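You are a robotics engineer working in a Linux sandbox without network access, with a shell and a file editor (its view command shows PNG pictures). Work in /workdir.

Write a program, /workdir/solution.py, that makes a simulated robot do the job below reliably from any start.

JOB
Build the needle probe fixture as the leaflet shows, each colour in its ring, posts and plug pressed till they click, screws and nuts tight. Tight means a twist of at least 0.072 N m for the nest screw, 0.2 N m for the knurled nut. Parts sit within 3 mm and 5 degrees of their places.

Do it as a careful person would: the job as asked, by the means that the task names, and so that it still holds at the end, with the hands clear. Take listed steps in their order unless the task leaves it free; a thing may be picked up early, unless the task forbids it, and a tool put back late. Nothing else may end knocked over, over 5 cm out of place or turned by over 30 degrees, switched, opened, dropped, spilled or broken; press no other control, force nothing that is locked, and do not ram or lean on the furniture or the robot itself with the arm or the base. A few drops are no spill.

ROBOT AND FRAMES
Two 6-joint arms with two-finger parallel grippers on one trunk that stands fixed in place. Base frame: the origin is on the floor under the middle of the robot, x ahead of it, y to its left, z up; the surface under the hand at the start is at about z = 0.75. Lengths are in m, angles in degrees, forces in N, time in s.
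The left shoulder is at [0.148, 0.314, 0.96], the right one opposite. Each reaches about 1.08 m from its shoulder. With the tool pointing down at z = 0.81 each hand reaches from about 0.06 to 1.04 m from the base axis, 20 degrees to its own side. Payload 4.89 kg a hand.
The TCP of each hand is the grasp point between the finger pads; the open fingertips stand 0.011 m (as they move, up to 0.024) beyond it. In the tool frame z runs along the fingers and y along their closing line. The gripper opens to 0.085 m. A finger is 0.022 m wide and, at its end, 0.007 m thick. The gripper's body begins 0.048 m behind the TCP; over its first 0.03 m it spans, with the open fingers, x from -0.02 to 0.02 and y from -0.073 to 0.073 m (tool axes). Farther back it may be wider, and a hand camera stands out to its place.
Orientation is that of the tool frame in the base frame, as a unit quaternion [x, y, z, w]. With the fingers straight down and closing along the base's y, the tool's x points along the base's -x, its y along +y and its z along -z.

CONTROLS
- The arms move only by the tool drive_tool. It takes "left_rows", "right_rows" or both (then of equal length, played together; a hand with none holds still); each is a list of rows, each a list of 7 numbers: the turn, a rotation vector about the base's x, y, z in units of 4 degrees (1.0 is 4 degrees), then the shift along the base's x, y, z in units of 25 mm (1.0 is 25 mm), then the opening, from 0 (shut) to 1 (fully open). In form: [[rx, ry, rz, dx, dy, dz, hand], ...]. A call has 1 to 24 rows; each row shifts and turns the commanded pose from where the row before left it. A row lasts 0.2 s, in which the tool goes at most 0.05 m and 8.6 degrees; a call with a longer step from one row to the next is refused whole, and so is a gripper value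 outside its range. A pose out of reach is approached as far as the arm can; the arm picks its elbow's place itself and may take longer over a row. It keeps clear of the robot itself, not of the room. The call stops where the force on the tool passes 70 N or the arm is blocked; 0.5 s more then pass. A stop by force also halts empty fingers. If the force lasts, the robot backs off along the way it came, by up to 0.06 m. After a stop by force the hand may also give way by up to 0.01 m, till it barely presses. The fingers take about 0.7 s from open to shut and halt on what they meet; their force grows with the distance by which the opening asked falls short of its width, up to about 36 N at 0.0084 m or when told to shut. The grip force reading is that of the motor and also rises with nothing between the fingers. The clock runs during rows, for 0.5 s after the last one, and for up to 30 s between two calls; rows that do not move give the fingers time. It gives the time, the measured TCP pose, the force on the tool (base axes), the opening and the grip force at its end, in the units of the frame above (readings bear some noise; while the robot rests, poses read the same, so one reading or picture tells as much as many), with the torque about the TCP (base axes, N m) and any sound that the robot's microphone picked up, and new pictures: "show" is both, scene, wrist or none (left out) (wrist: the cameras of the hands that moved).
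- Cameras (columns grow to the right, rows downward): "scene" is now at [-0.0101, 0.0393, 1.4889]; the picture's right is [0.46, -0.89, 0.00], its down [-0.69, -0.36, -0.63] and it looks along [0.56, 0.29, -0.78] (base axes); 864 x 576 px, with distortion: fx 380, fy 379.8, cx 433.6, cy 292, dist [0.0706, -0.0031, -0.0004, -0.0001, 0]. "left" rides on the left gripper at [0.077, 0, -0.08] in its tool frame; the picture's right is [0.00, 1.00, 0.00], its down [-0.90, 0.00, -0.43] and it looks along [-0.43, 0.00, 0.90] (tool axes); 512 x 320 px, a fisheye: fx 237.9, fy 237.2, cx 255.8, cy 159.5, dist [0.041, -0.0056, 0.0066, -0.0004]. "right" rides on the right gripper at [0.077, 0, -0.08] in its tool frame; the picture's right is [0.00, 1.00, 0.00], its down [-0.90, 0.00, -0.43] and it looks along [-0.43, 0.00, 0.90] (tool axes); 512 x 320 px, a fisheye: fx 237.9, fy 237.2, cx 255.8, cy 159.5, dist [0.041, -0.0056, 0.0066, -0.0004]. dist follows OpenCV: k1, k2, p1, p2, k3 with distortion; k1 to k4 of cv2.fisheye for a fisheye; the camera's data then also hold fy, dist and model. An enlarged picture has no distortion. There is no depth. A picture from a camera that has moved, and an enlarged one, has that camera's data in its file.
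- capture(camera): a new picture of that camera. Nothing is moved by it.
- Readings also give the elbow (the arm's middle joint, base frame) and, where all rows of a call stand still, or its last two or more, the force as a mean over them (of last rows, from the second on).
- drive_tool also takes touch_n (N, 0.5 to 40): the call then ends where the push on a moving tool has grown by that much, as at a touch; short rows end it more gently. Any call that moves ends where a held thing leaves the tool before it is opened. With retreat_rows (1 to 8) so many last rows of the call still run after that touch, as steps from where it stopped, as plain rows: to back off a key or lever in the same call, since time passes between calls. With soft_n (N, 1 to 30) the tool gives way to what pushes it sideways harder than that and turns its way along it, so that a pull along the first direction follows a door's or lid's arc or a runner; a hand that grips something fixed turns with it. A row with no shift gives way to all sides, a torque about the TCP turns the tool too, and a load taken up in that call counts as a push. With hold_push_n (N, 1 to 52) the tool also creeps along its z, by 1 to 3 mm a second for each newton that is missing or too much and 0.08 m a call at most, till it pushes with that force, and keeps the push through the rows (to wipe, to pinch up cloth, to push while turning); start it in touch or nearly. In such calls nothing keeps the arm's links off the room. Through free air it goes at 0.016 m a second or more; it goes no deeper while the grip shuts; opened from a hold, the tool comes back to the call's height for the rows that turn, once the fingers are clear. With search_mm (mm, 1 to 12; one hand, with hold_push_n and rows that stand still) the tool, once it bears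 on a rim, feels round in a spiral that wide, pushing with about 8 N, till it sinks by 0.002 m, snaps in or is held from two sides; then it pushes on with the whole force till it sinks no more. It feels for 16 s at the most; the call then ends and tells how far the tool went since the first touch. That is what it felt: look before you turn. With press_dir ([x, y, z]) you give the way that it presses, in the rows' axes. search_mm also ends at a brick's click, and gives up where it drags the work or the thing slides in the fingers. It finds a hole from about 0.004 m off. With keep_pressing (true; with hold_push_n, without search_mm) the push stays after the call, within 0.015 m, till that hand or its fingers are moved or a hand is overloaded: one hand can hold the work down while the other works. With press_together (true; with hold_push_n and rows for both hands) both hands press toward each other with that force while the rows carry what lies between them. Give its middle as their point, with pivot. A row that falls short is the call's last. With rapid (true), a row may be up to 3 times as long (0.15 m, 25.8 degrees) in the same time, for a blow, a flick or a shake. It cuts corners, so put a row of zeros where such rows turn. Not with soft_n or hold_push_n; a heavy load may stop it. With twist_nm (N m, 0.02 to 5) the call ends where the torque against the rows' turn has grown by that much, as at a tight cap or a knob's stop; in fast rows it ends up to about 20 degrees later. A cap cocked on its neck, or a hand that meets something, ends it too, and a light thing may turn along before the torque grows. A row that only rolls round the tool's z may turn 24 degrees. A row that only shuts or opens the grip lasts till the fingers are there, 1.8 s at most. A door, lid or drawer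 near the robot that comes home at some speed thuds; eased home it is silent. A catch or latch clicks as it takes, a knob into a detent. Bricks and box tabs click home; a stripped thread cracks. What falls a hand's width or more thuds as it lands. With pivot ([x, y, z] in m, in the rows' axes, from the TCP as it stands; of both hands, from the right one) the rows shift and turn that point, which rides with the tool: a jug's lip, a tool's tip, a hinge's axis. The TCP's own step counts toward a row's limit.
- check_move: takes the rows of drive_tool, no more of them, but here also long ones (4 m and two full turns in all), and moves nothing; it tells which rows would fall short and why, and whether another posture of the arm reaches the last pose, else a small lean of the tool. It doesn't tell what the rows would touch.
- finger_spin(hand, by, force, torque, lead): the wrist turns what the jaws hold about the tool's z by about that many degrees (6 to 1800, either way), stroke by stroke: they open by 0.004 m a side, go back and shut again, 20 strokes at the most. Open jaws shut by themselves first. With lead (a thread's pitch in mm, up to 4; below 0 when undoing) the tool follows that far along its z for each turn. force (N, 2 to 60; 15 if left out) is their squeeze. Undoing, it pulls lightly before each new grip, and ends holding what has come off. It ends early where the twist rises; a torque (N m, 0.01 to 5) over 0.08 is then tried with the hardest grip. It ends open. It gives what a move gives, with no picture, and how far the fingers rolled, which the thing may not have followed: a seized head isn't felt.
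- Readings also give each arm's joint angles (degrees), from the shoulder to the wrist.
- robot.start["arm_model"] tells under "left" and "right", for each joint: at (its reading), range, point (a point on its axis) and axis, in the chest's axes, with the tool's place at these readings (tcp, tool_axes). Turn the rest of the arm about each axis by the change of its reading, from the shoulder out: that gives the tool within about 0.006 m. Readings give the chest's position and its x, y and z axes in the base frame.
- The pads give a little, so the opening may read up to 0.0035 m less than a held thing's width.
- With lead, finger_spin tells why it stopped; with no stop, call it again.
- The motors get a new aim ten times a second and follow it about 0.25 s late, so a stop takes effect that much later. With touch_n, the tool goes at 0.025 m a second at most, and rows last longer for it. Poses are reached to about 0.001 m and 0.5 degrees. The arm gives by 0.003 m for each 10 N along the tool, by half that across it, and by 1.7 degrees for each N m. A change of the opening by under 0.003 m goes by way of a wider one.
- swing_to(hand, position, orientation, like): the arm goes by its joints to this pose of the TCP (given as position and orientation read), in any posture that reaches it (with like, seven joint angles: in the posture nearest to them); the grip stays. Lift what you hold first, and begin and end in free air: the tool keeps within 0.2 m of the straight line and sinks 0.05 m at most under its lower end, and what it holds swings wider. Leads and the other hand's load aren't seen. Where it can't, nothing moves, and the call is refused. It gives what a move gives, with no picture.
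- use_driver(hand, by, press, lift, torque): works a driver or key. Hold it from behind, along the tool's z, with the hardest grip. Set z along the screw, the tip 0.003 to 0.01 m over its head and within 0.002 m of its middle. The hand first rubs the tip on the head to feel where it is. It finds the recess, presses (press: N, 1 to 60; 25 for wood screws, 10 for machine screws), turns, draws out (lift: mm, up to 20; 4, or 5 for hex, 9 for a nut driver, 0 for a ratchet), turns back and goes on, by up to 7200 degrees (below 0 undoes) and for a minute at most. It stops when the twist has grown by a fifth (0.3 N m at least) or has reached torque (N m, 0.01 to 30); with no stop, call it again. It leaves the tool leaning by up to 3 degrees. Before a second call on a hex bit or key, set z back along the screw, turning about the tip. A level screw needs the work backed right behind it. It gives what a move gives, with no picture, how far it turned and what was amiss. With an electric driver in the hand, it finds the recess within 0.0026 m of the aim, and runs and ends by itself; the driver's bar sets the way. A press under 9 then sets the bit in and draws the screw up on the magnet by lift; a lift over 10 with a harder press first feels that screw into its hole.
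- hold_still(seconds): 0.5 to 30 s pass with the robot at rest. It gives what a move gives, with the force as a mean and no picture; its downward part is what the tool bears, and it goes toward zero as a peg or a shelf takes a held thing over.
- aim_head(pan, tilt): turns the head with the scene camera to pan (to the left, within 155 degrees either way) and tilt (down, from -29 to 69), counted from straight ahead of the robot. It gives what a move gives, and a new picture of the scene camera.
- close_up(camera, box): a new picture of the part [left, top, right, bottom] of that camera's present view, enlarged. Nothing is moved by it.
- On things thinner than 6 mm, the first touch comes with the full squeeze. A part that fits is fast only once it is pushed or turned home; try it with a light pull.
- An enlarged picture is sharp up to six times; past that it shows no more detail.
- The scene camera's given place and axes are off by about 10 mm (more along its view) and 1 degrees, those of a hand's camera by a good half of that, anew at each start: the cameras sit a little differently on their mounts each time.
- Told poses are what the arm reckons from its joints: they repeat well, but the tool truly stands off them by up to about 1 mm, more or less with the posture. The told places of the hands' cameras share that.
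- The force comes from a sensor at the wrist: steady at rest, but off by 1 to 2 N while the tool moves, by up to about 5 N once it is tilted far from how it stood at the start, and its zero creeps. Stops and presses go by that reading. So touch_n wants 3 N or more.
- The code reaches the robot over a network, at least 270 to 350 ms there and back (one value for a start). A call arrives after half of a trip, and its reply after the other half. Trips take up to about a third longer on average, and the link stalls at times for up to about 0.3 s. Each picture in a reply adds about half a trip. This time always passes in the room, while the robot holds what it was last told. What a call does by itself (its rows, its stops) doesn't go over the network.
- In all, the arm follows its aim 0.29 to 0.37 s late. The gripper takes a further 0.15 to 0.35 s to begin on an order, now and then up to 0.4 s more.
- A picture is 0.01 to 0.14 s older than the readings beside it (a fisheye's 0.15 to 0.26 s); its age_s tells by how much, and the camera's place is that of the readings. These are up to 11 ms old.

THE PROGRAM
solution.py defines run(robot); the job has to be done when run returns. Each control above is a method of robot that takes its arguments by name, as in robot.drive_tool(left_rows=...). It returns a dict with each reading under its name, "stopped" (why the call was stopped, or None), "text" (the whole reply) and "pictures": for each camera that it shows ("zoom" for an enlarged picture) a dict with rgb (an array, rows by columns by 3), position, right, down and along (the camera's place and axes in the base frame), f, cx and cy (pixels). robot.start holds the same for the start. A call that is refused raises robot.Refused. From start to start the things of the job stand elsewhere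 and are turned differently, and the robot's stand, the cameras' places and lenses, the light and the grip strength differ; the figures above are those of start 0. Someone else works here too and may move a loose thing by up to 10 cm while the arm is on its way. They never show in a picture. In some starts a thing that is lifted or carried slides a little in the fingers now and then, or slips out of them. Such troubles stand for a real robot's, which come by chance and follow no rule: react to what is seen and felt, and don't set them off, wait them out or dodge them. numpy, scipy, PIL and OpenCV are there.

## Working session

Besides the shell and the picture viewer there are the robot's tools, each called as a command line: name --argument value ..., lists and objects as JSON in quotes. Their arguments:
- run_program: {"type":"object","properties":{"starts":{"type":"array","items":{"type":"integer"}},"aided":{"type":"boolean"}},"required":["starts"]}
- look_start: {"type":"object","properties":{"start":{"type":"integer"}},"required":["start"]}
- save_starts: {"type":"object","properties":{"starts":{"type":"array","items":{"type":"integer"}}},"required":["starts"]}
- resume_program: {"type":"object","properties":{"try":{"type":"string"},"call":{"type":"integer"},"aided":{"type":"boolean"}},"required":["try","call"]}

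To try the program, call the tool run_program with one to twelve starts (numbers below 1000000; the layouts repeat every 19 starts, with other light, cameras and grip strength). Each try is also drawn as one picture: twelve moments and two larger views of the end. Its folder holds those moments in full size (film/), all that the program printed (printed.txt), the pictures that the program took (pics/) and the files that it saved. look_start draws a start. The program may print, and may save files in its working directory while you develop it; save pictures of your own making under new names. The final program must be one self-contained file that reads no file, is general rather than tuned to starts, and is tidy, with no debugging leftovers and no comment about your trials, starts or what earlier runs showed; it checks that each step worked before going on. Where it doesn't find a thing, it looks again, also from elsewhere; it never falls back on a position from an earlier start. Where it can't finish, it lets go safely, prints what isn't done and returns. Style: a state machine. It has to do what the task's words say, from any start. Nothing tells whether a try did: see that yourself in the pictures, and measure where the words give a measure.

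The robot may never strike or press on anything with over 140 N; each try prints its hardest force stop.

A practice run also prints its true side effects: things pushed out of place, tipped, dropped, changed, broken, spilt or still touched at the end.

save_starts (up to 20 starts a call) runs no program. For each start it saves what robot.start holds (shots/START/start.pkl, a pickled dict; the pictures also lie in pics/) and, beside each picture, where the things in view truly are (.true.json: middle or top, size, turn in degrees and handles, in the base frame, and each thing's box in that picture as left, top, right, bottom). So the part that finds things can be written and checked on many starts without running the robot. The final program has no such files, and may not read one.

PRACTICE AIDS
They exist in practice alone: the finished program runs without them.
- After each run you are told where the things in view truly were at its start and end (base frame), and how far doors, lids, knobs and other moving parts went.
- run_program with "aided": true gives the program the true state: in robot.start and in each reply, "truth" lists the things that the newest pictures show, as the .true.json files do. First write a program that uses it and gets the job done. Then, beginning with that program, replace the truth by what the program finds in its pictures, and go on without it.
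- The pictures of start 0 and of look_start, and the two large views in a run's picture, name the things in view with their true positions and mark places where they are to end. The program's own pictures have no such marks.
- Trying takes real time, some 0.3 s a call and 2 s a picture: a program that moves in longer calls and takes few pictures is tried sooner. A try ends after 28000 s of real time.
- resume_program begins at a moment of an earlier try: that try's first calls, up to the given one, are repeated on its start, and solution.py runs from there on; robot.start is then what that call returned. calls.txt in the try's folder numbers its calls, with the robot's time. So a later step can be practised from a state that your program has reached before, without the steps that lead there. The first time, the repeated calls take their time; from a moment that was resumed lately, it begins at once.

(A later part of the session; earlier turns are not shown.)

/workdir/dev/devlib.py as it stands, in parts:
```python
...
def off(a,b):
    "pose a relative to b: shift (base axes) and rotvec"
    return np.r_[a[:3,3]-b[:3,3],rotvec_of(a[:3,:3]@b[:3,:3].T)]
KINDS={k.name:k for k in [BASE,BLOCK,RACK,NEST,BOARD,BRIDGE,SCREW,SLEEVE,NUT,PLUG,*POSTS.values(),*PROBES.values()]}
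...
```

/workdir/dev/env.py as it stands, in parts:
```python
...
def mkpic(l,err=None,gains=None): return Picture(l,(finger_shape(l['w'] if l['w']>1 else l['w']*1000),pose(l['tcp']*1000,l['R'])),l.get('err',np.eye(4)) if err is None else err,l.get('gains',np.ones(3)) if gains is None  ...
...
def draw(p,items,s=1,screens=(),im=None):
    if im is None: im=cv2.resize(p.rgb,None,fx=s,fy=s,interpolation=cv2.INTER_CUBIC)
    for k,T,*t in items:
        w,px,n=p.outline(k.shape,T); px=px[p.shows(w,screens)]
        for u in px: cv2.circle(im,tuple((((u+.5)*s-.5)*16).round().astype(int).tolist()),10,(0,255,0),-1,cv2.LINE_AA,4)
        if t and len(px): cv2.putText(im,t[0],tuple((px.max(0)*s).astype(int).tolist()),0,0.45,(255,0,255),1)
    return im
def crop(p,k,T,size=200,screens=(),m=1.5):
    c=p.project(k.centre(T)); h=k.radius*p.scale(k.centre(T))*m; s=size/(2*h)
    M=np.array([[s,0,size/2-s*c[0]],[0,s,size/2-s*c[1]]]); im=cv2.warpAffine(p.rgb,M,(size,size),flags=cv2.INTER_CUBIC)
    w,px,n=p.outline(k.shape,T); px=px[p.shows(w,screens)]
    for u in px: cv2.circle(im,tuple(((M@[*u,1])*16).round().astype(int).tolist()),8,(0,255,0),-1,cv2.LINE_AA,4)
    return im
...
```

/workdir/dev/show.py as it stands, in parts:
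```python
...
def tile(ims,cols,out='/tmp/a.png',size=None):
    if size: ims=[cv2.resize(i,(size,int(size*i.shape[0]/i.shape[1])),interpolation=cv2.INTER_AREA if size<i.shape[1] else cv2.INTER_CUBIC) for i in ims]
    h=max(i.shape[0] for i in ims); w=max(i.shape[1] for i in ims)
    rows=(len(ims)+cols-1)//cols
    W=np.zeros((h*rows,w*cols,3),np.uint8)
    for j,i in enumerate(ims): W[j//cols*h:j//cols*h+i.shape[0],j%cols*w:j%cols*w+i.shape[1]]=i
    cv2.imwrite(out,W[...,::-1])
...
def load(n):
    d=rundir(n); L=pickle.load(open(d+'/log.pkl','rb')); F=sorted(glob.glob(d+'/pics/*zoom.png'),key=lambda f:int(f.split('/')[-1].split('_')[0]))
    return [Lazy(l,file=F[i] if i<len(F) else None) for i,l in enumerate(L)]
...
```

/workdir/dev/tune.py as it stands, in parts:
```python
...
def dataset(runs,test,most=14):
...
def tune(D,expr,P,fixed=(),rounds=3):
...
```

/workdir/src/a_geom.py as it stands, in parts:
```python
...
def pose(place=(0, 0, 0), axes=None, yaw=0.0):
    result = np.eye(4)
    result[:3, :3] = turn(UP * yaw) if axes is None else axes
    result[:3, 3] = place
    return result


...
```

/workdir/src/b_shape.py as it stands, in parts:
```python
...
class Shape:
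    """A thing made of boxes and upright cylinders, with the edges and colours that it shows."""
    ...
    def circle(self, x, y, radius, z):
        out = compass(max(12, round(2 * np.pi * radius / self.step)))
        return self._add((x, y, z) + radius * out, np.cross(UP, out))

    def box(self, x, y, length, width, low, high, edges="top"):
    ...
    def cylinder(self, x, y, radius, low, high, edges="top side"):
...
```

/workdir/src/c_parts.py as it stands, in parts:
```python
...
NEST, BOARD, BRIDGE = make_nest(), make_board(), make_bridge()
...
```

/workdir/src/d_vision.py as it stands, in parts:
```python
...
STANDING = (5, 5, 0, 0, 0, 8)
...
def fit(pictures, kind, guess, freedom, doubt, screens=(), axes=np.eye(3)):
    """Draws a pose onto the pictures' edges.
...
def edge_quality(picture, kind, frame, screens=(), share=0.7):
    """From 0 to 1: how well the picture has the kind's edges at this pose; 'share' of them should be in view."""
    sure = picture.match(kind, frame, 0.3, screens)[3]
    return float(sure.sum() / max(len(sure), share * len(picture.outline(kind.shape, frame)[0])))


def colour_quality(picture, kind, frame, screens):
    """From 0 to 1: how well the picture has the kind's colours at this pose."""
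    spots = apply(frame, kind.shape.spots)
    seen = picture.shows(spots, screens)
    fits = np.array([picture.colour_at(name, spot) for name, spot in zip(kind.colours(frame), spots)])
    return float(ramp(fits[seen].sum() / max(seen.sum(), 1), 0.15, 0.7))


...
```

```bash
cd /workdir; head -c 29000 src/g_machine.py
```

```text
# ---------------------------------------------------------------- the job

# 'place' is the part's pose on the base. It meets the fixture 'entry' above that place, is turned
# rather than pushed for the last 'thread', and 'clicks' if it has to be pressed home.
Step = namedtuple("Step", "kind place entry thread clicks", defaults=(0, False))
STEPS = [Step(NEST, pose((0, 0, PLATE)), 6),
         *(Step(SCREW, pose((x, 0, 9)), 12, thread=3) for x in SCREW_HOLES),
         Step(BOARD, pose((0, 0, 21)), 5),
         *(Step(SLEEVE, pose((x, 0, PLATE)), STUD_TOP - PLATE) for x in STUDS),
         Step(BRIDGE, pose((0, 0, 43)), STUD_TOP - 43),
         *(Step(NUT, pose((x, 0, 55)), STUD_TOP - 55, thread=7) for x in STUDS),
         *(Step(PROBES[colour], pose((x, y, 23)), 32) for colour, x, y in PROBE_RINGS),
         Step(PLUG, pose((*SOCKET, PLATE)), 6, clicks=True),
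         *(Step(POSTS[colour], pose((*POST_RINGS[colour], 5)), 8, clicks=True) for colour in ("black", "red"))]
STOCK = [(BRIDGE, 1), (NEST, 1), (BOARD, 1), (PLUG, 1), (NUT, 2), *((post, 1) for post in POSTS.values()),
         (SLEEVE, 2), (SCREW, 2)]
SURVEY_SPOTS = np.array([(560, y, TABLE) for y in (745, 495, 245, -5)] + [(815, y, TABLE) for y in (-5, 245, 495, 745)])
SURVEY_ROLLS = (0, 80, -80)
MOST_TRIES = 20
SCREW_GRIP = grip(8.8, 12.8, pitch=8, along=6.5)
SCREW_TWIST, SCREW_STROKE, SCREW_STROKES = 0.078, np.linspace(15, -17, 5), 48
NUT_PITCH, NUT_TWIST = 1.25, 0.32


class State(Enum):
    PARK = auto()
    SURVEY = auto()
    CALIBRATE = auto()
    TAKE_STOCK = auto()
    CHOOSE = auto()
    SEARCH = auto()
    APPROACH = auto()
    GRASP = auto()
    PLACE = auto()
    LAY_DOWN = auto()
    TURN_OVER = auto()
    PUT_BACK = auto()
    TURN_SCREW = auto()
    TURN_NUT = auto()
    CHECK = auto()
    RECOVER = auto()
    REVIEW = auto()
    END = auto()


class Builder:
    """The state machine: each state is the method of its name and returns the next state."""

    def __init__(self, robot):
        self.robot, self.arm, self.bench = robot, Arm(robot), Bench()
        DEV.bench, DEV.builder = self.bench, self  #dev
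        self.pictures, self.base, self.lane = [], None, SURVEY_SPOTS[:, 0].max()
        self.fitted, self.tries, self.number = {}, [0] * len(STEPS), 0
        self.thing, self.plan, self.grip = None, None, None
        self.aside, self.fastened = False, False

    @property
    def step(self):
        return STEPS[self.number]

    @property
    def goal(self):
        return self.base @ self.step.place

    def build(self):
        state = State.PARK
        state = getattr(DEV, 'first', state)  #dev
        while state is not State.END:
            DEV.tag = f"{state.name} {self.step.kind.name}"; DEV.say(state.name, self.number, self.step.kind.name); DEV.snap(self, state)  #dev
            try:
                state = getattr(self, state.name.lower())()
            except (Dropped, Blocked, self.robot.Refused) as trouble:
                DEV.say(state.name, self.step.kind.name, repr(trouble), self.arm.tool[:3, 3], loud=True)  #dev
                self.tries[self.number] += 1
                state = State.RECOVER if self.bench.things and self.tries[self.number] <= MOST_TRIES else State.END

    def finish(self):
        """Lets go, takes the hand away and tells what isn't done."""
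        for action in (self.put_back, self.retire):
            try:
                action()
            except (Dropped, Blocked, self.robot.Refused):
                print(f"The arm could not {action.__name__.replace('_', ' ')}.")
        left = [step.kind.name for number, step in enumerate(STEPS) if number not in self.fitted]
        print("Not done: " + ", ".join(left) if left else "The fixture is built.")

    def retire(self):
        self.arm.travel(pose((480, 480, TABLE + 280), FINGERS_DOWN), self.lane)

    def view(self, point, roll, radius):
        """A picture of what lies within the radius of a point, or None if the arm can't bring the camera there."""
        tool = self.arm.outlook(point, roll, max(210, radius / 0.48))
        if strain(tool) == np.inf or self.bench.crowding(tool, 0, WIDE_OPEN, self.bench.walls) == np.inf:
            return None
        if not self.arm.load_width:
            self.arm.opening = WIDE_OPEN
        self.arm.travel(tool, self.lane)
        return self.arm.look(point, radius)

    def views(self, points, rolls, radius):
        return list(filter(None, (self.view(point, roll, radius) for point, roll in product(points, rolls))))

    # ---- getting to know the bench

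    def park(self):
        return State.SURVEY if park_right_arm(self.robot) else State.END

    def survey(self):
        self.pictures = []
        for roll in SURVEY_ROLLS:
            self.pictures += self.views(SURVEY_SPOTS, [roll], 204)
            self.arm.gains = white_balance(self.pictures)
            for picture in self.pictures:
                picture.balance(self.arm.gains)
            places = GRID[WITHIN_REACH] + UP * TABLE
            found = best_first(sighting for picture in self.pictures for sighting in detect(picture, BASE, places))
            if found and found[0].quality > PLAIN:
                self.base = found[0].pose
                self.lane = self.base[0, 3] + 25
                return State.CALIBRATE
        return State.END

    def calibrate(self):
        """Finds how the camera sits on the hand, from views of the base all round and a touch on its plate."""
        arm, middle, pictures, frames = self.arm, BASE.centre(self.base), [], []
        places = grid_around(apply(self.base, BASE.anchor), 32, self.base[2, 3])
        for roll, aside, distance in ((100, 0, 240), (0, 90, 300), (0, -90, 300), (-100, 0, 240)):
            arm.travel(arm.outlook(middle + (0, aside, 0), roll, distance), self.lane)
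            picture = arm.look(middle, 150)
            found = detect(picture, BASE, places)
            if found and found[0].quality > 0.6:
                pictures.append(picture)
                frames.append(found[0].pose)
        tip = fingertip(0)
        arm.opening = 0
        arm.travel(pose(apply(self.base, (0, 28, PLATE)), FINGERS_DOWN), self.lane)
        touched = arm.lower([(TABLE + PLATE + tip + 10, 10), (TABLE + tip - 5, 1.5)], 5)
        plate_height = arm.tool[2, 3] - tip
        arm.rise()
        if touched and len(pictures) >= 3:
            arm.mount_error, self.base, misfit = calibrate(pictures, frames, plate_height)
            DEV.say('cal', off(arm.mount_error, np.eye(4)), self.base[:3, 3], yaw_of(self.base), misfit, loud=True); DEV.data.update(err=arm.mount_error, base=self.base, gains=arm.gains)  #dev
            if misfit < 0.7:
                return State.TAKE_STOCK
        self.tries[0] += 4
        return State.SURVEY if self.tries[0] < MOST_TRIES else State.END

    def take_stock(self):
        bench, pictures, self.pictures = self.bench, self.pictures, []
        for picture in pictures:
            picture.correct(self.arm.mount_error)
        bench.table = self.base[2, 3]
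        bench.things.append(Thing(BASE, self.base))
        bench.note_ground(pictures)
        bench.note_walls()
        bench.revise(pictures)
        for kind, count in STOCK:
            bench.discover(pictures, kind, count)
        bench.ground[:] = UNSEEN
        bench.note_ground(pictures)
        DEV.say('stock', len(bench.things), loud=True); DEV.data.update(ground=bench.ground.copy())  #dev
        return State.CHOOSE

    def find_base(self):
        """Makes sure of the base, which can slide on the table; returns the move that it is seen to have made."""
        arm, table = self.arm, self.bench.table
        fixture, middle = make_base(STEPS[number] for number in self.fitted), BASE.centre(self.base)
        blinded = arm.load_width and self.thing.kind.flat
        for roll in (None,) if blinded else (None, *SURVEY_ROLLS):
            picture = arm.look(middle, 150) if roll is None else self.view(middle, roll, 158)
            if not picture:
                continue
            screens = [(self.thing.kind.shape, arm.tool @ inverse(self.grip.tool))] if arm.load_width else []
            starts = [self.base]
            if roll is not None:
                places = grid_around(apply(self.base, BASE.anchor), 140, table)
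                starts += [pose((*seen.pose[:2, 3], table), yaw=yaw_of(seen.pose))
                           for seen in detect(picture, fixture, places, screens)]
            frames = [fit([picture], fixture, start, STANDING, 2, screens) for start in starts]
            seen = best_first(Sighting(edge_quality(picture, fixture, frame, screens, 0.25), frame)
                              for frame in frames)[0]
            DEV.say('  base', seen.quality, off(seen.pose, self.base), loud=roll is not None or np.abs(off(seen.pose, self.base)).max() > 2); DEV.add(kind='base', guess=self.base, pose=seen.pose, q=seen.quality)  #dev
            if seen.quality > 0.6:
                return self.move_base(seen.pose)
        return np.eye(4)

    def move_base(self, frame):
        move, self.base = frame @ inverse(self.base), frame
        for thing in self.bench.things:
            if thing.kind is BASE or thing in self.fitted.values():
                thing.pose = move @ thing.pose
        return move

    # ---- finding a part

    def choose(self):
        """Picks the first step that is left, and the thing to take for it or out of its way."""
        left = [number for number in range(len(STEPS)) if number not in self.fitted]
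        if not left:
            return State.REVIEW
        self.number, self.fastened = left[0], False
        if self.tries[self.number] >= MOST_TRIES:
            return State.END
        ready = self.bench.loose(self.step.kind)
        if ready:
            self.thing = self.bench.lying_on(ready[0]) or ready[0]
        else:
            self.thing = None if self.bench.trails[self.step.kind] else self.bench.propped_up()
        return State.APPROACH if self.thing else State.SEARCH

    def sweeps(self):
        """Sets of wide pictures: of where the part was last seen, and then of the whole table."""
        trails = self.bench.trails[self.step.kind]
        while trails:
            yield self.views([np.r_[trails.pop()[:2], self.bench.table + 10]], SURVEY_ROLLS, 140)
        for roll in SURVEY_ROLLS:
            yield self.views(SURVEY_SPOTS, [roll], 192)

    def search(self):
        """Follows up the leads of each sweep with a closer look from three sides."""
        kind, bench = self.step.kind, self.bench
        bench.dead_ends = []
        for pictures in self.sweeps():
            bench.revise(pictures)
            leads = [] if bench.loose(kind) else bench.leads(pictures, kind)
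            while leads and not bench.loose(kind):
                DEV.say('  lead', leads[0])  #dev
                bench.discover(self.views(leads[:1], SURVEY_ROLLS, kind.radius + 20), kind, fallen=True)
                bench.dead_ends.append(leads.pop(0))
            bench.note_ground(pictures)
            if bench.loose(kind):
                DEV.say('found', kind.name, len(bench.dead_ends), bench.loose(kind)[0].centre(), tilt_of(bench.loose(kind)[0].pose), loud=True)  #dev
                return State.CHOOSE
        return State.CHOOSE if bench.propped_up() else State.END

    def lose(self, place):
        self.bench.forget(self.thing, place)
        return State.CHOOSE

    def make_plan(self):
        """A plan to fit the thing, or else to put it aside so that it is easier to take."""
        thing, bench = self.thing, self.bench
        plan = None
        if thing.kind is self.step.kind:
            plan = bench.plan(thing, [shifted(self.goal, UP * self.step.thread)], thing.kind.grips)
        self.aside = not plan
        if thing.kind.is_upturned(thing.pose):
            plan = bench.turning_plan(thing)
        return plan or bench.resting_plan(thing) or bench.rescue_plan(thing)

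    def approach(self):
        """Goes over the thing and measures it, if it can be seen from there."""
        arm, bench, thing = self.arm, self.bench, self.thing
        self.tries[self.number] += 1
        self.plan = self.make_plan()
        for last_look in (False, False, True):
            if not self.plan:
                DEV.say('no plan', thing.kind.name, thing.pose[:3, 3], tilt_of(thing.pose), loud=True)  #dev
                break
            DEV.say('  plan', self.plan.cost, 'aside', self.aside, 'tool', self.plan.tool[:3, 3], *heading(self.plan.tool), 'goal', *heading(self.plan.goal @ self.plan.grip.tool))  #dev
            arm.opening = WIDE_OPEN
            arm.travel(self.plan.tool, self.lane)
            picture = arm.look(thing.centre(), thing.kind.radius + 30)
            if picture.shows(apply(thing.pose, thing.kind.shape.spots), bench.screens(thing)).mean() < 0.6:
                return State.GRASP
            seen = recognise(picture, thing.kind, thing.pose, bench.screens(thing))
            DEV.say('  seen', seen.quality, off(seen.pose, thing.pose), loud=seen.quality < PLAIN); DEV.add(kind=thing.kind.name, guess=thing.pose, pose=seen.pose, q=seen.quality)  #dev
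            if seen.quality < FAINT:
                bench.failed_tools.append(self.plan.tool)
                break
            thing.pose = bench.settled(thing.kind, seen.pose)
            bench.note_ground([picture])
            self.plan = self.make_plan()
            if self.plan and (last_look or is_near(raised(self.plan.tool), arm.tool)):
                return State.GRASP
        bench.missed_places.append(thing.centre())
        return self.lose(thing.centre())

    # ---- moving a part

    def grasp(self):
        arm, plan = self.arm, self.plan
        arm.travel(plan.tool, self.lane)
        arm.open_to(plan.opening)
        arm.lower([(plan.tool[2, 3] + 4, 10), (plan.tool[2, 3], 2)], 5)
        if arm.tool[2, 3] < plan.tool[2, 3] + 3 and (arm.pinch() if plan.grip.makeshift else arm.shut_on(plan.grip.width)):
            self.note_grip(plan.grip)
            arm.rise()
            if plan.grip.makeshift:
                return State.LAY_DOWN
            return State.TURN_OVER if self.thing.kind.is_upturned(self.thing.pose) else State.PLACE
        DEV.say('grasp failed', self.thing.kind.name, arm.tool[2, 3] - plan.tool[2, 3], arm.width, loud=True)  #dev
        self.bench.failed_tools.append(plan.tool)
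        self.bench.missed_places.append(self.thing.centre())
        self.let_go()
        return self.lose(self.thing.centre())

    def note_grip(self, grip):
        self.grip = grip
        self.arm.hold(apply(inverse(grip.tool), self.thing.kind.corners))

    def measure_grip(self):
        """Finds how the part sits in the fingers now; tells whether the picture shows that."""
        kind, tool = self.thing.kind, self.arm.tool
        expected = tool @ inverse(self.plan.grip.tool)
        picture = self.arm.look(apply(expected, kind.corners.mean(0)), np.ptp(kind.corners, axis=0).max() / 2 + 16)
        seen = find_in_hand(picture, kind, expected, tool)
        DEV.say('  in hand', kind.name, seen.quality, off(inverse(tool) @ seen.pose, inverse(tool) @ expected), loud=seen.quality < PLAIN or np.abs(off(seen.pose, expected)).max() > 2.5); DEV.add(kind=kind.name, guess=expected, pose=seen.pose, q=seen.quality)  #dev
        if seen.quality > FAINT:
            self.note_grip(self.grip._replace(tool=inverse(seen.pose) @ tool))
        return seen.quality > FAINT

    def place(self):
        """Brings the part over its goal, lines it up as it sits in the fingers and lowers it by feel."""
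        arm, bench, thing, goal = self.arm, self.bench, self.thing, self.plan.goal
        arm.travel(goal @ self.grip.tool, self.lane)
        for feel in (False, True, True):
            if not self.measure_grip():
                break
            if not self.aside:
                goal = self.find_base() @ goal
            if not bench.can_hold(thing, goal, self.grip):
                DEV.say('cannot hold', thing.kind.name, loud=True)  #dev
                self.aside, goal = True, bench.resting_place(thing, self.grip)
                if goal is None:
                    break
            target = goal @ self.grip.tool
            target = DEV.spoil(self, target)  #dev
            arm.travel(target, self.lane)
            if self.seat(target[2, 3], feel):
                if thing.kind is not self.step.kind:
                    bench.trails[self.step.kind].append(thing.centre())
                thing.pose = goal
                arm.open_to(self.grip.width + RELEASE_GAP)
                arm.rise()
                return State.CHOOSE if self.aside else State.CHECK
            arm.rise()
        return State.PUT_BACK

    def seat(self, height, feel):
        """Lowers the part till it stops, if told so feeling for its hole; tells whether it can be let go there.

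        'height' is where the tool is once the part is down. After each stop the hand gives way, so that
        a part that rubs in its hole goes farther the next time.
        """
        arm, step = self.arm, self.step
        way = self.thing.kind.corners[:, 2].max() / 2 if self.aside else step.entry - step.thread
        stages = [(height + way + 4, 10), (height + way - 3, 1.5), (height + 4, 3.5), (height - 10, 1.5)]
        arm.clicked, left = False, np.inf
        while arm.lower(stages, 4 if self.aside else 6):
            before, left = left, arm.tool[2, 3] - height
            DEV.say('  seat', self.thing.kind.name, left, loud=abs(left) > 1.5 and not step.clicks)  #dev
            if feel and left > 1.5:
                arm.feel_for_hole()
                DEV.say('  felt', arm.tool[2, 3] - height, loud=True)  #dev
                feel, left = False, np.inf
            elif step.clicks and not self.aside:
                if left < way + 3:
                    arm.lower([(height - 12, 1)], 20)
                self.fastened = arm.clicked
                DEV.say('  press', self.fastened, arm.tool[2, 3] - height, loud=not self.fastened)  #dev
                return self.fastened
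            elif left < 1.5 or left > before - 0.7:
                return left < (2.5 if self.aside else min(0.6 * way, 10))
        return False

    def touch_down(self, target):
        self.arm.travel(target, self.lane)
        self.arm.lower([(target[2, 3] + 35, 10), (target[2, 3] - 10, 2)], 4)

    def let_go(self):
        self.arm.open_to(self.plan.opening)
        self.arm.rise()

    def lay_down(self):
        """Sets a part that is held anyhow down in the open, to be looked at afresh."""
        self.touch_down(self.plan.goal @ self.grip.tool)
        self.let_go()
        self.bench.trails[self.thing.kind].append(self.thing.centre())
        return self.lose(self.thing.kind.centre(self.plan.goal))

    def turn_over(self):
        """Stands an upturned part on its far end and eases it down, letting it swivel between the pads."""
        arm, goal = self.arm, self.plan.goal
        self.touch_down(goal @ self.grip.tool)
        foot, pads = min(apply(goal, self.thing.kind.corners), key=lambda corner: corner[2]), apply(arm.aim, (0, 0, 15))
        arc = (foot + turn(part * swing(goal[:3, 2], UP)) @ (pads - foot) for part in np.linspace(0, 1, 24))
        arm.play([shifted(arm.aim, point - pads) for point in arc if point[2] > self.bench.table + 22], touch_n=12)
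        self.let_go()
        return self.lose((foot + arm.tool[:3, 3]) / 2)

    def put_back(self):
        """Sets a held part down where it was taken, to be looked at afresh."""
        arm, plan = self.arm, self.plan
        if not arm.load_width:
            return State.CHOOSE
        DEV.say('put back', self.thing.kind.name, loud=True)  #dev
        source = plan.tool @ inverse(plan.grip.tool)
        self.touch_down(source @ self.grip.tool if self.bench.can_hold(self.thing, source, self.grip) else plan.tool)
        self.let_go()
        self.bench.failed_tools.append(plan.tool)
        self.find_base()
        return self.lose(self.thing.centre())

    def recover(self):
        """After a drop or a blocked move: gets clear and finds out where the part is."""
        place = self.arm.tool[:3, 3]
        if self.arm.load_width:
            return State.PUT_BACK
        self.arm.open_to(min(self.arm.width + RELEASE_GAP, WIDE_OPEN))
        self.arm.rise()
        if self.thing is None or self.thing not in self.bench.things or not self.thing.loose:
            return State.CHOOSE
        if self.thing.kind is self.step.kind and level_gap(place, self.goal[:, 3]) < 50:
            return State.CHECK
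        behind = (self.thing.centre() - place) * (1, 1, 0)
        return self.lose(place + unit(behind) * min(np.linalg.norm(behind), 75))

    # ---- fastening and checking

    def height_over(self, picture, number, thing, least=PLAIN):
        """How far above its place the picture shows a step's part, or None if it isn't there."""
        step = STEPS[number]
        goal = self.base @ step.place
        seen = best_first(sight(picture, step.kind, shifted(goal, UP * lift), IN_PLACE, 1.2, self.bench.screens(thing))
                          for lift in np.arange(0, step.thread + 3, 2.0))[0]
        DEV.say('  check', step.kind.name, seen.quality, off(seen.pose, goal), loud=seen.quality < PLAIN); DEV.add(kind=step.kind.name, guess=goal, pose=seen.pose, q=seen.quality)  #dev
        height, centred = seen.pose[2, 3] - goal[2, 3], level_gap(seen.pose[:, 3], goal[:, 3]) < 2.5
        return height if seen.quality > least and centred and height > -2.3 and tilt_of(seen.pose) < 4 else None

    def check(self):
        """Looks whether the part is in its place; a screw or nut goes on to be turned and comes back here."""
        step, thing = self.step, self.thing
        middle, radius, least = step.kind.centre(self.goal), step.kind.radius + 15, FAINT if self.fastened else PLAIN
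        self.arm.open_to(WIDE_OPEN)
        height = self.height_over(self.arm.look(middle, radius), self.number, thing, least)
        for roll in SURVEY_ROLLS:
            if height is None:
                self.find_base()
                picture = self.view(step.kind.centre(self.goal), roll, radius)
                height = picture and self.height_over(picture, self.number, thing, least)
        if height is None:
            DEV.say('check failed', step.kind.name, loud=True)  #dev
            return self.lose(self.goal[:3, 3])
        thing.pose = shifted(self.goal, UP * height)
        if step.thread and not self.fastened:
            return State.TURN_SCREW if step.kind is SCREW else State.TURN_NUT
        if height < 2.5 and (self.fastened or not step.clicks):
            thing.pose, thing.loose, self.fitted[self.number] = self.goal, False, thing
        DEV.say('  fitted', step.kind.name, self.number in self.fitted, height, loud=self.number not in self.fitted)  #dev
        return State.CHOOSE

    def turn_screw(self):
        """Turns the head with the fingertips just over the nest, in strokes short enough to clear its rim."""
        arm, loose = self.arm, SCREW_GRIP.width + 3.6
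        hold = self.goal @ pose(yaw=0 if self.step.place[0, 3] > 0 else 180) @ SCREW_GRIP.tool
        arm.opening = loose
        arm.travel(hold, self.lane)
        if arm.lower([(hold[2, 3] + 10, 10), (hold[2, 3] - 3, 0.8)], 4) and arm.tool[2, 3] < hold[2, 3] + 2:
            DEV.say('  screw touch', arm.tool[2, 3] - hold[2, 3])  #dev
            hold[2, 3] = min(arm.tool[2, 3], hold[2, 3]) + 0.1
            stroke = [turned(hold, UP * angle, self.goal[:3, 3]) for angle in SCREW_STROKE]
            back, shut, firm = stroke[::-1], [0] * len(stroke), 0
            arm.move(stroke[0])
            there = arm.shut_on(SCREW_GRIP.width)
            arm.open_to(loose)
            if not there:
                arm.rise()
                return self.lose(self.goal[:3, 3])
            for count in (SCREW_STROKES, *[4] * 8):
                arm.play((stroke + back) * count, (shut + [loose] * len(back)) * count)
                arm.open_to(loose)
                arm.move(stroke[0])
                arm.open_to(0)
                arm.play(path(arm.aim, stroke[-1], 10), twist_nm=SCREW_TWIST)
                firm = firm + 1 if "torque" in arm.stop and abs(arm.width - SCREW_GRIP.width) < 1 else 0
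                DEV.say('  stroke', count, firm, loud=not firm)  #dev
                arm.open_to(loose)
                self.fastened = firm == 2
                if self.fastened:
                    break
                arm.move(stroke[0])
        return self.end_turning(hold)

    def end_turning(self, hold):
        self.arm.rise()
        self.arm.travel(hold, self.lane)
        self.tries[self.number] += 0 if self.fastened else 4
        return State.CHECK if self.tries[self.number] <= MOST_TRIES else State.END

    def turn_nut(self):
        arm, grip = self.arm, NUT.grips[0]
        frame = self.bench.best_hold(NUT.alike(self.thing.pose), grip, grip.width + 10, self.bench.solids(self.thing))[1]
        hold = shifted(frame @ grip.tool, UP * 1.5)
        arm.opening = grip.width + 10
        arm.travel(hold, self.lane)
        arm.lower([(hold[2, 3], 10)], 5)
        for _ in range(5):
            arm.spin(by=1800, lead=NUT_PITCH, torque=NUT_TWIST)
            self.fastened = "torque asked" in arm.stop
            if self.fastened:
                break
        DEV.say('nut', _, self.fastened, hold[2, 3] - arm.tool[2, 3], loud=True)  #dev
        return self.end_turning(hold)

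    def review(self):
        """Looks at the whole fixture from three sides; a part on top that has left its place is done again."""
        middle = apply(self.base, (0, -10, 35))
        pictures = self.views([middle], (-60, 0, 60), 125)
        gone = [number for number, thing in self.fitted.items()
                if thing.kind not in (NEST, SCREW, BOARD, SLEEVE)
                and all(self.height_over(picture, number, thing) is None for picture in pictures)]
        DEV.say('review', gone, loud=True)  #dev
        for number in gone:
            self.thing = self.fitted.pop(number)
            self.lose(self.thing.centre())
        return State.CHOOSE if gone else State.END


def run(robot):
    builder = Builder(robot)
    builder.build()
    builder.finish()
```

```bash
cd /workdir; tail -c +29001 src/g_machine.py; cat dev/env.py dev/tune.py dev/tr.sh dev/story.sh dev/ed.py
```

```text
import sys,glob,time; sys.path.insert(0,'/workdir/dev')
from show import *
for _f in sorted(glob.glob('/workdir/src/[a-z]_*.py')): exec(compile(open(_f).read(),_f,'exec'))
np.set_printoptions(suppress=True,precision=2,linewidth=200)
class DEV:
    tag=''
    quiet=False
    def say(*a,**k): DEV.quiet or print(*[f'{x:.2f}' if isinstance(x,float) else x for x in a])
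    def add(**k): pass
def off(a,b): return np.r_[a[:3,3]-b[:3,3],rotvec_of(a[:3,:3]@b[:3,:3].T)]
def mkpic(l,err=None,gains=None): return Picture(l,(finger_shape(l['w'] if l['w']>1 else l['w']*1000),pose(l['tcp']*1000,l['R'])),l.get('err',np.eye(4)) if err is None else err,l.get('gains',np.ones(3)) if gains is None else gains)
KINDS={k.name:k for k in [BASE,BLOCK,RACK,NEST,BOARD,BRIDGE,SCREW,SLEEVE,NUT,PLUG,*POSTS.values(),*PROBES.values()]}
def draw(p,items,s=1,screens=(),im=None):
    if im is None: im=cv2.resize(p.rgb,None,fx=s,fy=s,interpolation=cv2.INTER_CUBIC)
    for k,T,*t in items:
        w,px,n=p.outline(k.shape,T); px=px[p.shows(w,screens)]
        for u in px: cv2.circle(im,tuple((((u+.5)*s-.5)*16).round().astype(int).tolist()),10,(0,255,0),-1,cv2.LINE_AA,4)
        if t and len(px): cv2.putText(im,t[0],tuple((px.max(0)*s).astype(int).tolist()),0,0.45,(255,0,255),1)
    return im
def crop(p,k,T,size=200,screens=(),m=1.5):
    c=p.project(k.centre(T)); h=k.radius*p.scale(k.centre(T))*m; s=size/(2*h)
    M=np.array([[s,0,size/2-s*c[0]],[0,s,size/2-s*c[1]]]); im=cv2.warpAffine(p.rgb,M,(size,size),flags=cv2.INTER_CUBIC)
    w,px,n=p.outline(k.shape,T); px=px[p.shows(w,screens)]
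    for u in px: cv2.circle(im,tuple(((M@[*u,1])*16).round().astype(int).tolist()),8,(0,255,0),-1,cv2.LINE_AA,4)
    return im
import zlib
def snap(r,t,state=None):
    "a Builder (without robot) as it stood at that time"
    sn=[s for s in data(r)['snaps'] if state is None or s[1]==state]; s=min(sn,key=lambda s:abs(s[0]-t)); d=pickle.loads(zlib.decompress(s[3]))
    b=Builder.__new__(Builder); b.bench=Bench(); b.arm=Arm.__new__(Arm)
    vars(b).update(d['b']); vars(b.bench).update(d['bench']); vars(b.arm).update(d['arm'])
    ts=b.bench.things=[Thing(KINDS[n],p) for n,p,_ in d['things']]
    for t,x in zip(ts,d['things']): t.loose=x[2]
    b.thing=None if d['thing'] is None else ts[d['thing']]; b.fitted={n:ts[i] for n,i in d['fitted'].items()}
    b.plan=d['plan'] and Plan(d['plan'][0],Grip(*d['plan'][1]),*d['plan'][2:]); b.t=s[0]
    b.grip=d.get('grip') and Grip(*d['grip']); b.bench.trails=defaultdict(list,{KINDS[k]:v if isinstance(v,list) else [v] for k,v in d.get('seen',{}).items()})
    return b
from env import *
import copy
DEV.quiet=True
def screens_of(l,kind,frame):
    return [(KINDS[n].shape,T) for n,T,_ in l['things'] if not (n==kind.name and (np.linalg.norm(T[:3,3]-frame[:3,3])<12))]
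def dataset(runs,test,most=14):
    out={'APP':[],'PLA':[],'CHE':[]}
    for r in runs:
        L=load(r)
        for i,l in enumerate(L):
            t=l['tag'][:3]
            if t in out and l['file'] and test(l.get('kind','')) and tilt_of(l['guess'])<1.5 and l['q']>.3:
                if t=='PLA' and L[i-1]['tag'][:3]!='APP': continue
                out[t].append((r,i,l))
    D=[]
    for t,v in out.items():
        for r,i,l in [v[j] for j in sorted(set(np.linspace(0,len(v)-1,most).astype(int)))] if v else []:
            k=KINDS[l['kind']]
            D.append(dict(id=f'{r}:{i}',t=t,p=mkpic(l),k=k,g=l['guess'],fr={'APP':STANDING,'PLA':STEADY,'CHE':(.4,.4,3 if k in (NUT,SCREW) else .3,.5,.5,.5)}[t],ax=l['R'] if t=='PLA' else np.eye(3),sc=[] if t=='PLA' else screens_of(l,k,l['guess'])))
            if t=='CHE' and k in (NUT,SCREW): D[-1]['g']=shifted(l['guess'],UP*(l['pose'][2,3]-l['guess'][2,3]))
    return D
def withshape(k,s):
    k=copy.copy(k); s.spots,s.colours=k.shape.spots,k.shape.colours; k.shape=s; return k
def tune(D,expr,P,fixed=(),rounds=3):
    mk=lambda P: eval(expr,globals(),P)
    for it in range(rounds):
        for d in D: d['T']=fit([d['p']],withshape(d['k'],mk(P)),d['g'],d['fr'],1.2,d['sc'],d['ax'])
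        def score(P,doubt=.25):
            s=mk(P); return np.mean([np.sum(x:=d['p'].match(withshape(d['k'],s),d['T'],doubt)[3])/max(len(x),1) for d in D])
        best=score(P)
        if it==0: print('start',round(best,3))
        for n in P:
            if n in fixed: continue
            for st in ((.4,.15),(.15,.06),(.06,))[it]:
                for sg in (1,-1):
                    while (s:=score({**P,n:P[n]+sg*st}))>best+2e-4: best=s; P[n]+=sg*st
        print(round(best,3),{n:round(v,2) for n,v in P.items()})
if __name__=='__main__':
    R=['18_3','18_7','18_11','18_18']; w=sys.argv[1]
    if w=='probe': tune(dataset(R,lambda n:'probe' in n),'Shape(1.2).cylinder(0,0,r,z0,z1,"top side foot").cylinder(0,0,r2,z1,z2,"top").cylinder(0,0,r3,z2,z3,"top").circle(0,0,r4,z3).cylinder(0,0,rb,zb,z0,"side foot").cylinder(0,0,rn,1,zb,"side")',dict(r=6,z0=32,z1=52,r2=5,z2=53,r3=2.5,z3=54,r4=1.6,rb=3,zb=12,rn=.8))
    if w=='sleeve': tune(dataset(R,lambda n:'sleeve' in n),'Shape(1.5).cylinder(0,0,r,z0,z1,"top side foot").circle(0,0,r2,z1)',dict(r=9,z0=0,z1=30,r2=4.5))
    if w=='nut': tune(dataset(R,lambda n:'nut' in n),'Shape(1.5).cylinder(0,0,r,z0,z1,"top side foot").circle(0,0,r2,z1).cylinder(0,0,r3,0,z0,"side foot")',dict(r=12.3,z0=4,z1=14,r2=4.4,r3=8))
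    if w=='post': tune(dataset(R,lambda n:'post' in n),'Shape(1.2).cylinder(0,0,r,z0,z1,"top side foot").circle(0,0,r2,z1).cylinder(0,0,r3,0,z0,"side")',dict(r=7.15,z0=8,z1=30,r2=2,r3=2.9))
    if w=='screw': tune(dataset(R+['12_0','12_1'],lambda n:'screw' in n),'Shape(0.8).cylinder(0,0,r,z0,z1,"top side foot").cylinder(0,0,r2,z1,z2,"top").circle(0,0,r4,z2).cylinder(0,0,r3,z3,z0,"side foot")',dict(r=4.46,z0=12,z1=15.1,r2=3.55,z2=16,r3=2.48,z3=.4,r4=2.8))
    if w=='plug': tune(dataset(R,lambda n:'plug' in n),'Shape(1.5).box(0,0,a,b,z0,z1,"side foot").box(0,0,a2,b2,z1,z2,"top").box(0,0,a3,b3,0,z0,"side foot")',dict(a=31.7,b=13.9,z0=6,z1=22.8,a2=31,b2=13.2,z2=23.5,a3=24,b3=8))
awk -v a=$2 -v b=$3 '$1>=a && $1<=b' /workdir/runs/$1/trace.txt | sed -E 's/ +/ /g; s/ M\[[^]]*\]//; s/; cmd now.*//; s/stopped in row/row/' | grep -vE "${4:-zzz}" | cut -c1-${5:-150}
for d in "$@"; do echo "== $d"; grep -E "^[0-9]+ (PLACE .*Dropped|[A-Z_]+ .*(Blocked|Refused|Dropped)|found|no plan|grasp failed|GAVE|cannot|put back|LAY_DOWN|  gone|  felt|  seen 0\.[0-2]|  in hand [a-z ]+ 0\.[0-2]|  fitted .*False|  press False)" /workdir/runs/$d/trace.txt | sed -E 's/([0-9])\.[0-9]*([] ])/\1\2/g; s/ +/ /g; s/PLACE //; s/Dropped\(.mine.\)/DROP/' | cut -c1-70 | tr '\n' ';'; echo; done
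import glob
def sub(old,new,count=1):
    hits=[f for f in sorted(glob.glob('/workdir/src/*.py')) if old in open(f).read()]
    assert len(hits)==1,(hits,old[:80]); s=open(hits[0]).read(); assert count==0 or s.count(old)==count,(s.count(old),old[:80])
    open(hits[0],'w').write(s.replace(old,new))
def span(a,b,new):
    hits=[f for f in sorted(glob.glob('/workdir/src/*.py')) if a in open(f).read()]
    assert len(hits)==1,(hits,a); s=open(hits[0]).read(); i=s.index(a); j=s.index(b,i+1)
    open(hits[0],'w').write(s[:i]+new+s[j:])
```

```bash
cd /workdir/dev; grep -n "board" ../runs/026_start304/trace.txt | grep -vE "drive_tool|close_up" | sed -E 's/ +/ /g' | cut -c1-220 | head -30; cat > t1.py <<'E'
from env import *
L=load('26_304')
ims=[]
for i,l in enumerate(L):
    if l.get('kind')=='board' and l['file']:
        p=mkpic(l); T=l['pose']; T2=T@pose(yaw=180)
        T2=fit([p],BOARD,T2,STANDING,1.2)
        print(i,l['tag'],[ (round(edge_quality(p,BOARD,t),2),round(colour_quality(p,BOARD,t,()),2)) for t in (T,T2)])
        ims.append(crop(p,BOARD,T,400,m=1.1))
tile(ims,3)
E
python3 t1.py; cat show.py | head -40
```

```text
38:70 cand board [(0.7, 820, 539, 750, 1), (0.69, 820, 540, 750, 2), (0.69, 820, 540, 751, 1), (0.65, 819, 540, 753, 1), (0.64, 819, 539, 752, 1), (0.63, 822, 540, 750, 2), (0.62, 816, 541, 755, 1), (0.6, 815, 539, 755, 
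227:656 APPROACH 3 board
231:665 pic 26 APPROACH board
233:665 GRASP 3 board
239:679 PLACE 3 board
242:686 pic 27 PLACE board
244:686 in hand board 0.47 [ 1.5 -0.3 0.2 -0.2 -0.4 -0.1]
245:686 pic 28 PLACE board
249:694 seat board 1.04
252:698 CHECK 3 board
254:700 pic 29 CHECK board
255:700 check board 0.67 [ 0. -0.1 0.8 -0.2 -0. -0.1]
256:700 fitted board True 0.78
257:700 CHOOSE 3 board
26 APPROACH board [(0.67, 1.0), (0.77, 1.0)]
27 PLACE board [(0.47, 1.0), (0.52, 1.0)]
29 CHECK board [(0.67, 1.0), (0.76, 1.0)]
import pickle,sys,glob,numpy as np,cv2
def tile(ims,cols,out='/tmp/a.png',size=None):
    if size: ims=[cv2.resize(i,(size,int(size*i.shape[0]/i.shape[1])),interpolation=cv2.INTER_AREA if size<i.shape[1] else cv2.INTER_CUBIC) for i in ims]
    h=max(i.shape[0] for i in ims); w=max(i.shape[1] for i in ims)
    rows=(len(ims)+cols-1)//cols
    W=np.zeros((h*rows,w*cols,3),np.uint8)
    for j,i in enumerate(ims): W[j//cols*h:j//cols*h+i.shape[0],j%cols*w:j%cols*w+i.shape[1]]=i
    cv2.imwrite(out,W[...,::-1])
def lab(im,t,s=0.6):
    im=np.ascontiguousarray(im).copy(); cv2.putText(im,str(t),(3,int(26*s)),0,s,(255,0,255),2 if s>0.5 else 1); return im
def rundir(n):
    n=str(n); a,_,b=n.partition('_')
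    return sorted(glob.glob(f'/workdir/runs/{int(a):03d}_'+('start'+b.replace('start','') if b else '*')))[0]
class Lazy(dict):
    def __getitem__(s,k):
        if k=='rgb' and dict.get(s,'rgb') is None: return cv2.imread(s['file'])[...,::-1].copy()
        return dict.__getitem__(s,k)
def load(n):
    d=rundir(n); L=pickle.load(open(d+'/log.pkl','rb')); F=sorted(glob.glob(d+'/pics/*zoom.png'),key=lambda f:int(f.split('/')[-1].split('_')[0]))
    return [Lazy(l,file=F[i] if i<len(F) else None) for i,l in enumerate(L)]
def data(n): return pickle.load(open(rundir(n)+'/data.pkl','rb'))
if __name__=='__main__':
    L=load(sys.argv[1]); idx=eval(sys.argv[2]) if sys.argv[2]!='all' else range(len(L))
    tile([lab(L[i]['rgb'],f"{i} {L[i]['tag']}") for i in idx],int(sys.argv[3]),size=int(sys.argv[4]))
```

View /tmp/a.png

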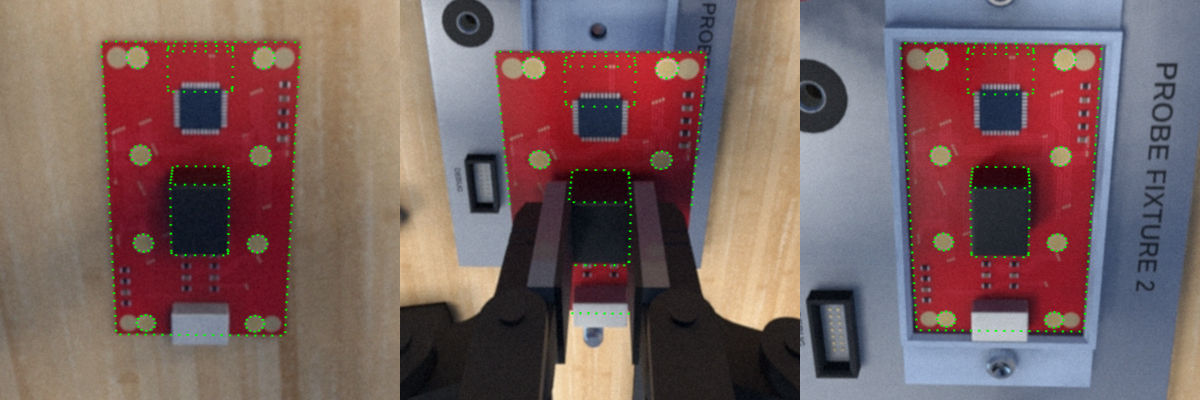

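```bash
cd /workdir/dev; cat > t1.py <<'E'
from tune import *
R=['26_305','26_306','26_307','18_3','18_7','18_11']
tune(dataset(R,lambda n:n=='board',6),'Shape(2.5).box(0,0,a,b,0,z).box(0,0,c,d,z,z2,"top side foot").box(x,0,e,f,z,z3,"top side foot")',dict(a=86,b=50,z=1.7,c=19.8,d=14.9,z2=15.5,x=-37,e=10,f=16,z3=8.6))
D=dataset(R+['26_304'],lambda n:'post' in n,10)
tune(D,'Shape(1.2).cylinder(0,0,r,z2,z1,"top side").cylinder(0,0,rf,z0,z2,"top side foot").circle(0,0,r2,z1).cylinder(0,0,r3,0,z0,"side")',dict(r=7.1,rf=7.5,z0=8,z2=12,z1=30,r2=2,r3=2.9))
tune(D,'Shape(1.2).cylinder(0,0,r,z0,z1,"top side foot").circle(0,0,r2,z1).cylinder(0,0,r3,0,z0,"side")',dict(r=7.1,z0=7.9,z1=29.9,r2=1.95,r3=2.9),rounds=1)
E
time python3 t1.py; grep -hE "held|in hand|press|seat" ../runs/026_start30[45]/trace.txt | grep -B1 -A2 "post" | sed -E 's/ +/ /g' | cut -c1-160
```

```text
start 0.729
0.763 {'a': 86, 'b': 50, 'z': 1.7, 'c': 19.55, 'd': 14.5, 'z2': 15.75, 'x': -37, 'e': 9.85, 'f': 15.85, 'z3': 8.45}
0.774 {'a': 86, 'b': 50.09, 'z': 1.7, 'c': 19.55, 'd': 14.35, 'z2': 15.81, 'x': -36.94, 'e': 9.79, 'f': 15.85, 'z3': 8.45}
0.777 {'a': 86, 'b': 50.15, 'z': 1.7, 'c': 19.55, 'd': 14.35, 'z2': 15.81, 'x': -36.94, 'e': 9.79, 'f': 15.85, 'z3': 8.45}
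start 0.579
0.59 {'r': 6.95, 'rf': 7.5, 'z0': 8.15, 'z2': 12.15, 'z1': 29.75, 'r2': 2, 'r3': 3.05}
0.611 {'r': 6.95, 'rf': 7.44, 'z0': 8.0, 'z2': 12.0, 'z1': 29.6, 'r2': 1.94, 'r3': 3.05}
0.614 {'r': 7.01, 'rf': 7.44, 'z0': 8.0, 'z2': 12.0, 'z1': 29.54, 'r2': 1.94, 'r3': 3.05}
start 0.592
0.592 {'r': 7.1, 'z0': 7.9, 'z1': 29.9, 'r2': 1.95, 'r3': 3.05}
1567 held 0.53 [ 0.3 -0.4 0. 0. ] 0.53 [ 0. -0.4 0.4 0.1] 0.58 [-7.6 -0. 6. -4.2]
1567 in hand black post 0.53 [ 0.3 -0.4 0. -0.2 0. 0. ]
1577 seat black post -0.09
1580 press True -0.19
1607 held 0.49 [ 0.2 -0.2 0. -0. ] 0.50 [ 0. -0.2 0.3 0.1] 0.59 [-7.3 0.1 4.5 -6.3]
1607 in hand red post 0.59 [-7.3 0.1 4.5 -0.4 -6.3 0. ]
1617 seat red post 3.41
1620 press False 3.31
1622 held 0.48 [ 0.5 0.2 0.1 -0. ] 0.51 [-0. 0.1 0.8 0.2] 0.60 [-6.8 0.2 4.3 -6.3]
1622 in hand red post 0.60 [-6.8 0.2 4.3 -0.2 -6.3 0. ]
1631 seat red post 3.63
1639 . [626.9 410.8 792.9] y-30 l6 w14.0 g40.9 F[0.0, 0.4, 1.9] M[-0.1, -0.17, 0.07] the left tool went since the first touch: [0.0031, -0.002, -0.0079] heard: 
1641 seat red post -4.47
1643 press True -4.57
123 held 0.78 [ 0.7 -0. 0.2 0. ] 0.78 [ 0.6 -0. 0.4 -0.1] 0.78 [ 0.6 -0. 0.3 -0. ]
--
1552 held 0.46 [ 0.2 -0.2 0. 0.1] 0.44 [ 0.1 -0.5 0.2 0.2] 0.63 [-6.6 -1.1 6.1 -3.8]
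1552 in hand black post 0.63 [-6.6 -1.1 6.1 0.1 -3.8 0. ]
1562 seat black post 1.45
1566 press False 1.45
1568 held 0.46 [ 0.6 -0.3 0. 0.2] 0.52 [-0. -0.9 0.8 0.1] 0.60 [-6.3 -1.3 6.2 -3.8]
1568 in hand black post 0.60 [-6.3 -1.3 6.2 0.1 -3.8 -0. ]
1578 seat black post 1.43
1581 press False 1.13
1583 held 0.40 [ 0.2 -0.5 0. 0.3] 0.40 [ 0.1 -0.4 0.2 0.3] 0.40 [ 0.5 -0.4 -0.4 0.2]
1583 in hand black post 0.40 [ 0.2 -0.5 0. -0. 0.3 0. ]
1593 seat black post 0.22
1596 press True 0.22
1627 held 0.50 [ 0.5 -0.1 -0.4 0.1] 0.49 [ 0.1 -0.1 0.1 -0. ] 0.54 [ 1.4 -0.1 -1.6 1. ]
1627 in hand red post 0.50 [ 0.5 -0.1 -0.4 0.1 0.1 -0.1]
1637 seat red post -0.09
1640 press True -0.09
real	0m27.920s
user	0m27.633s
sys	0m0.444s
```

```bash
cd /workdir/dev; cat > t1.py <<'E'
from tune import *
ims=[]
for r in ['26_304','26_305']:
    L=load(r); n=0
    for i,l in enumerate(L):
        if 'post' in l.get('kind','') and l['tag'][:3]=='PLA' and l['file'] and np.abs(off(l['pose'],l['guess'])).max()>3 and n<1:
            p=mkpic(l); k=KINDS[l['kind']]; n+=1
            p.rgb=(255*(p.rgb/255)**.6).astype(np.uint8)
            ims+= [cv2.resize(p.rgb,(420,420)), cv2.resize(draw(p,[(k,l['guess'])],2),(420,420),interpolation=cv2.INTER_AREA),cv2.resize(draw(p,[(k,l['pose'])],2),(420,420),interpolation=cv2.INTER_AREA)]
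tile(ims,3)
E
time python3 t1.py
```

```text
real	0m0.649s
user	0m0.771s
sys	0m0.057s
```

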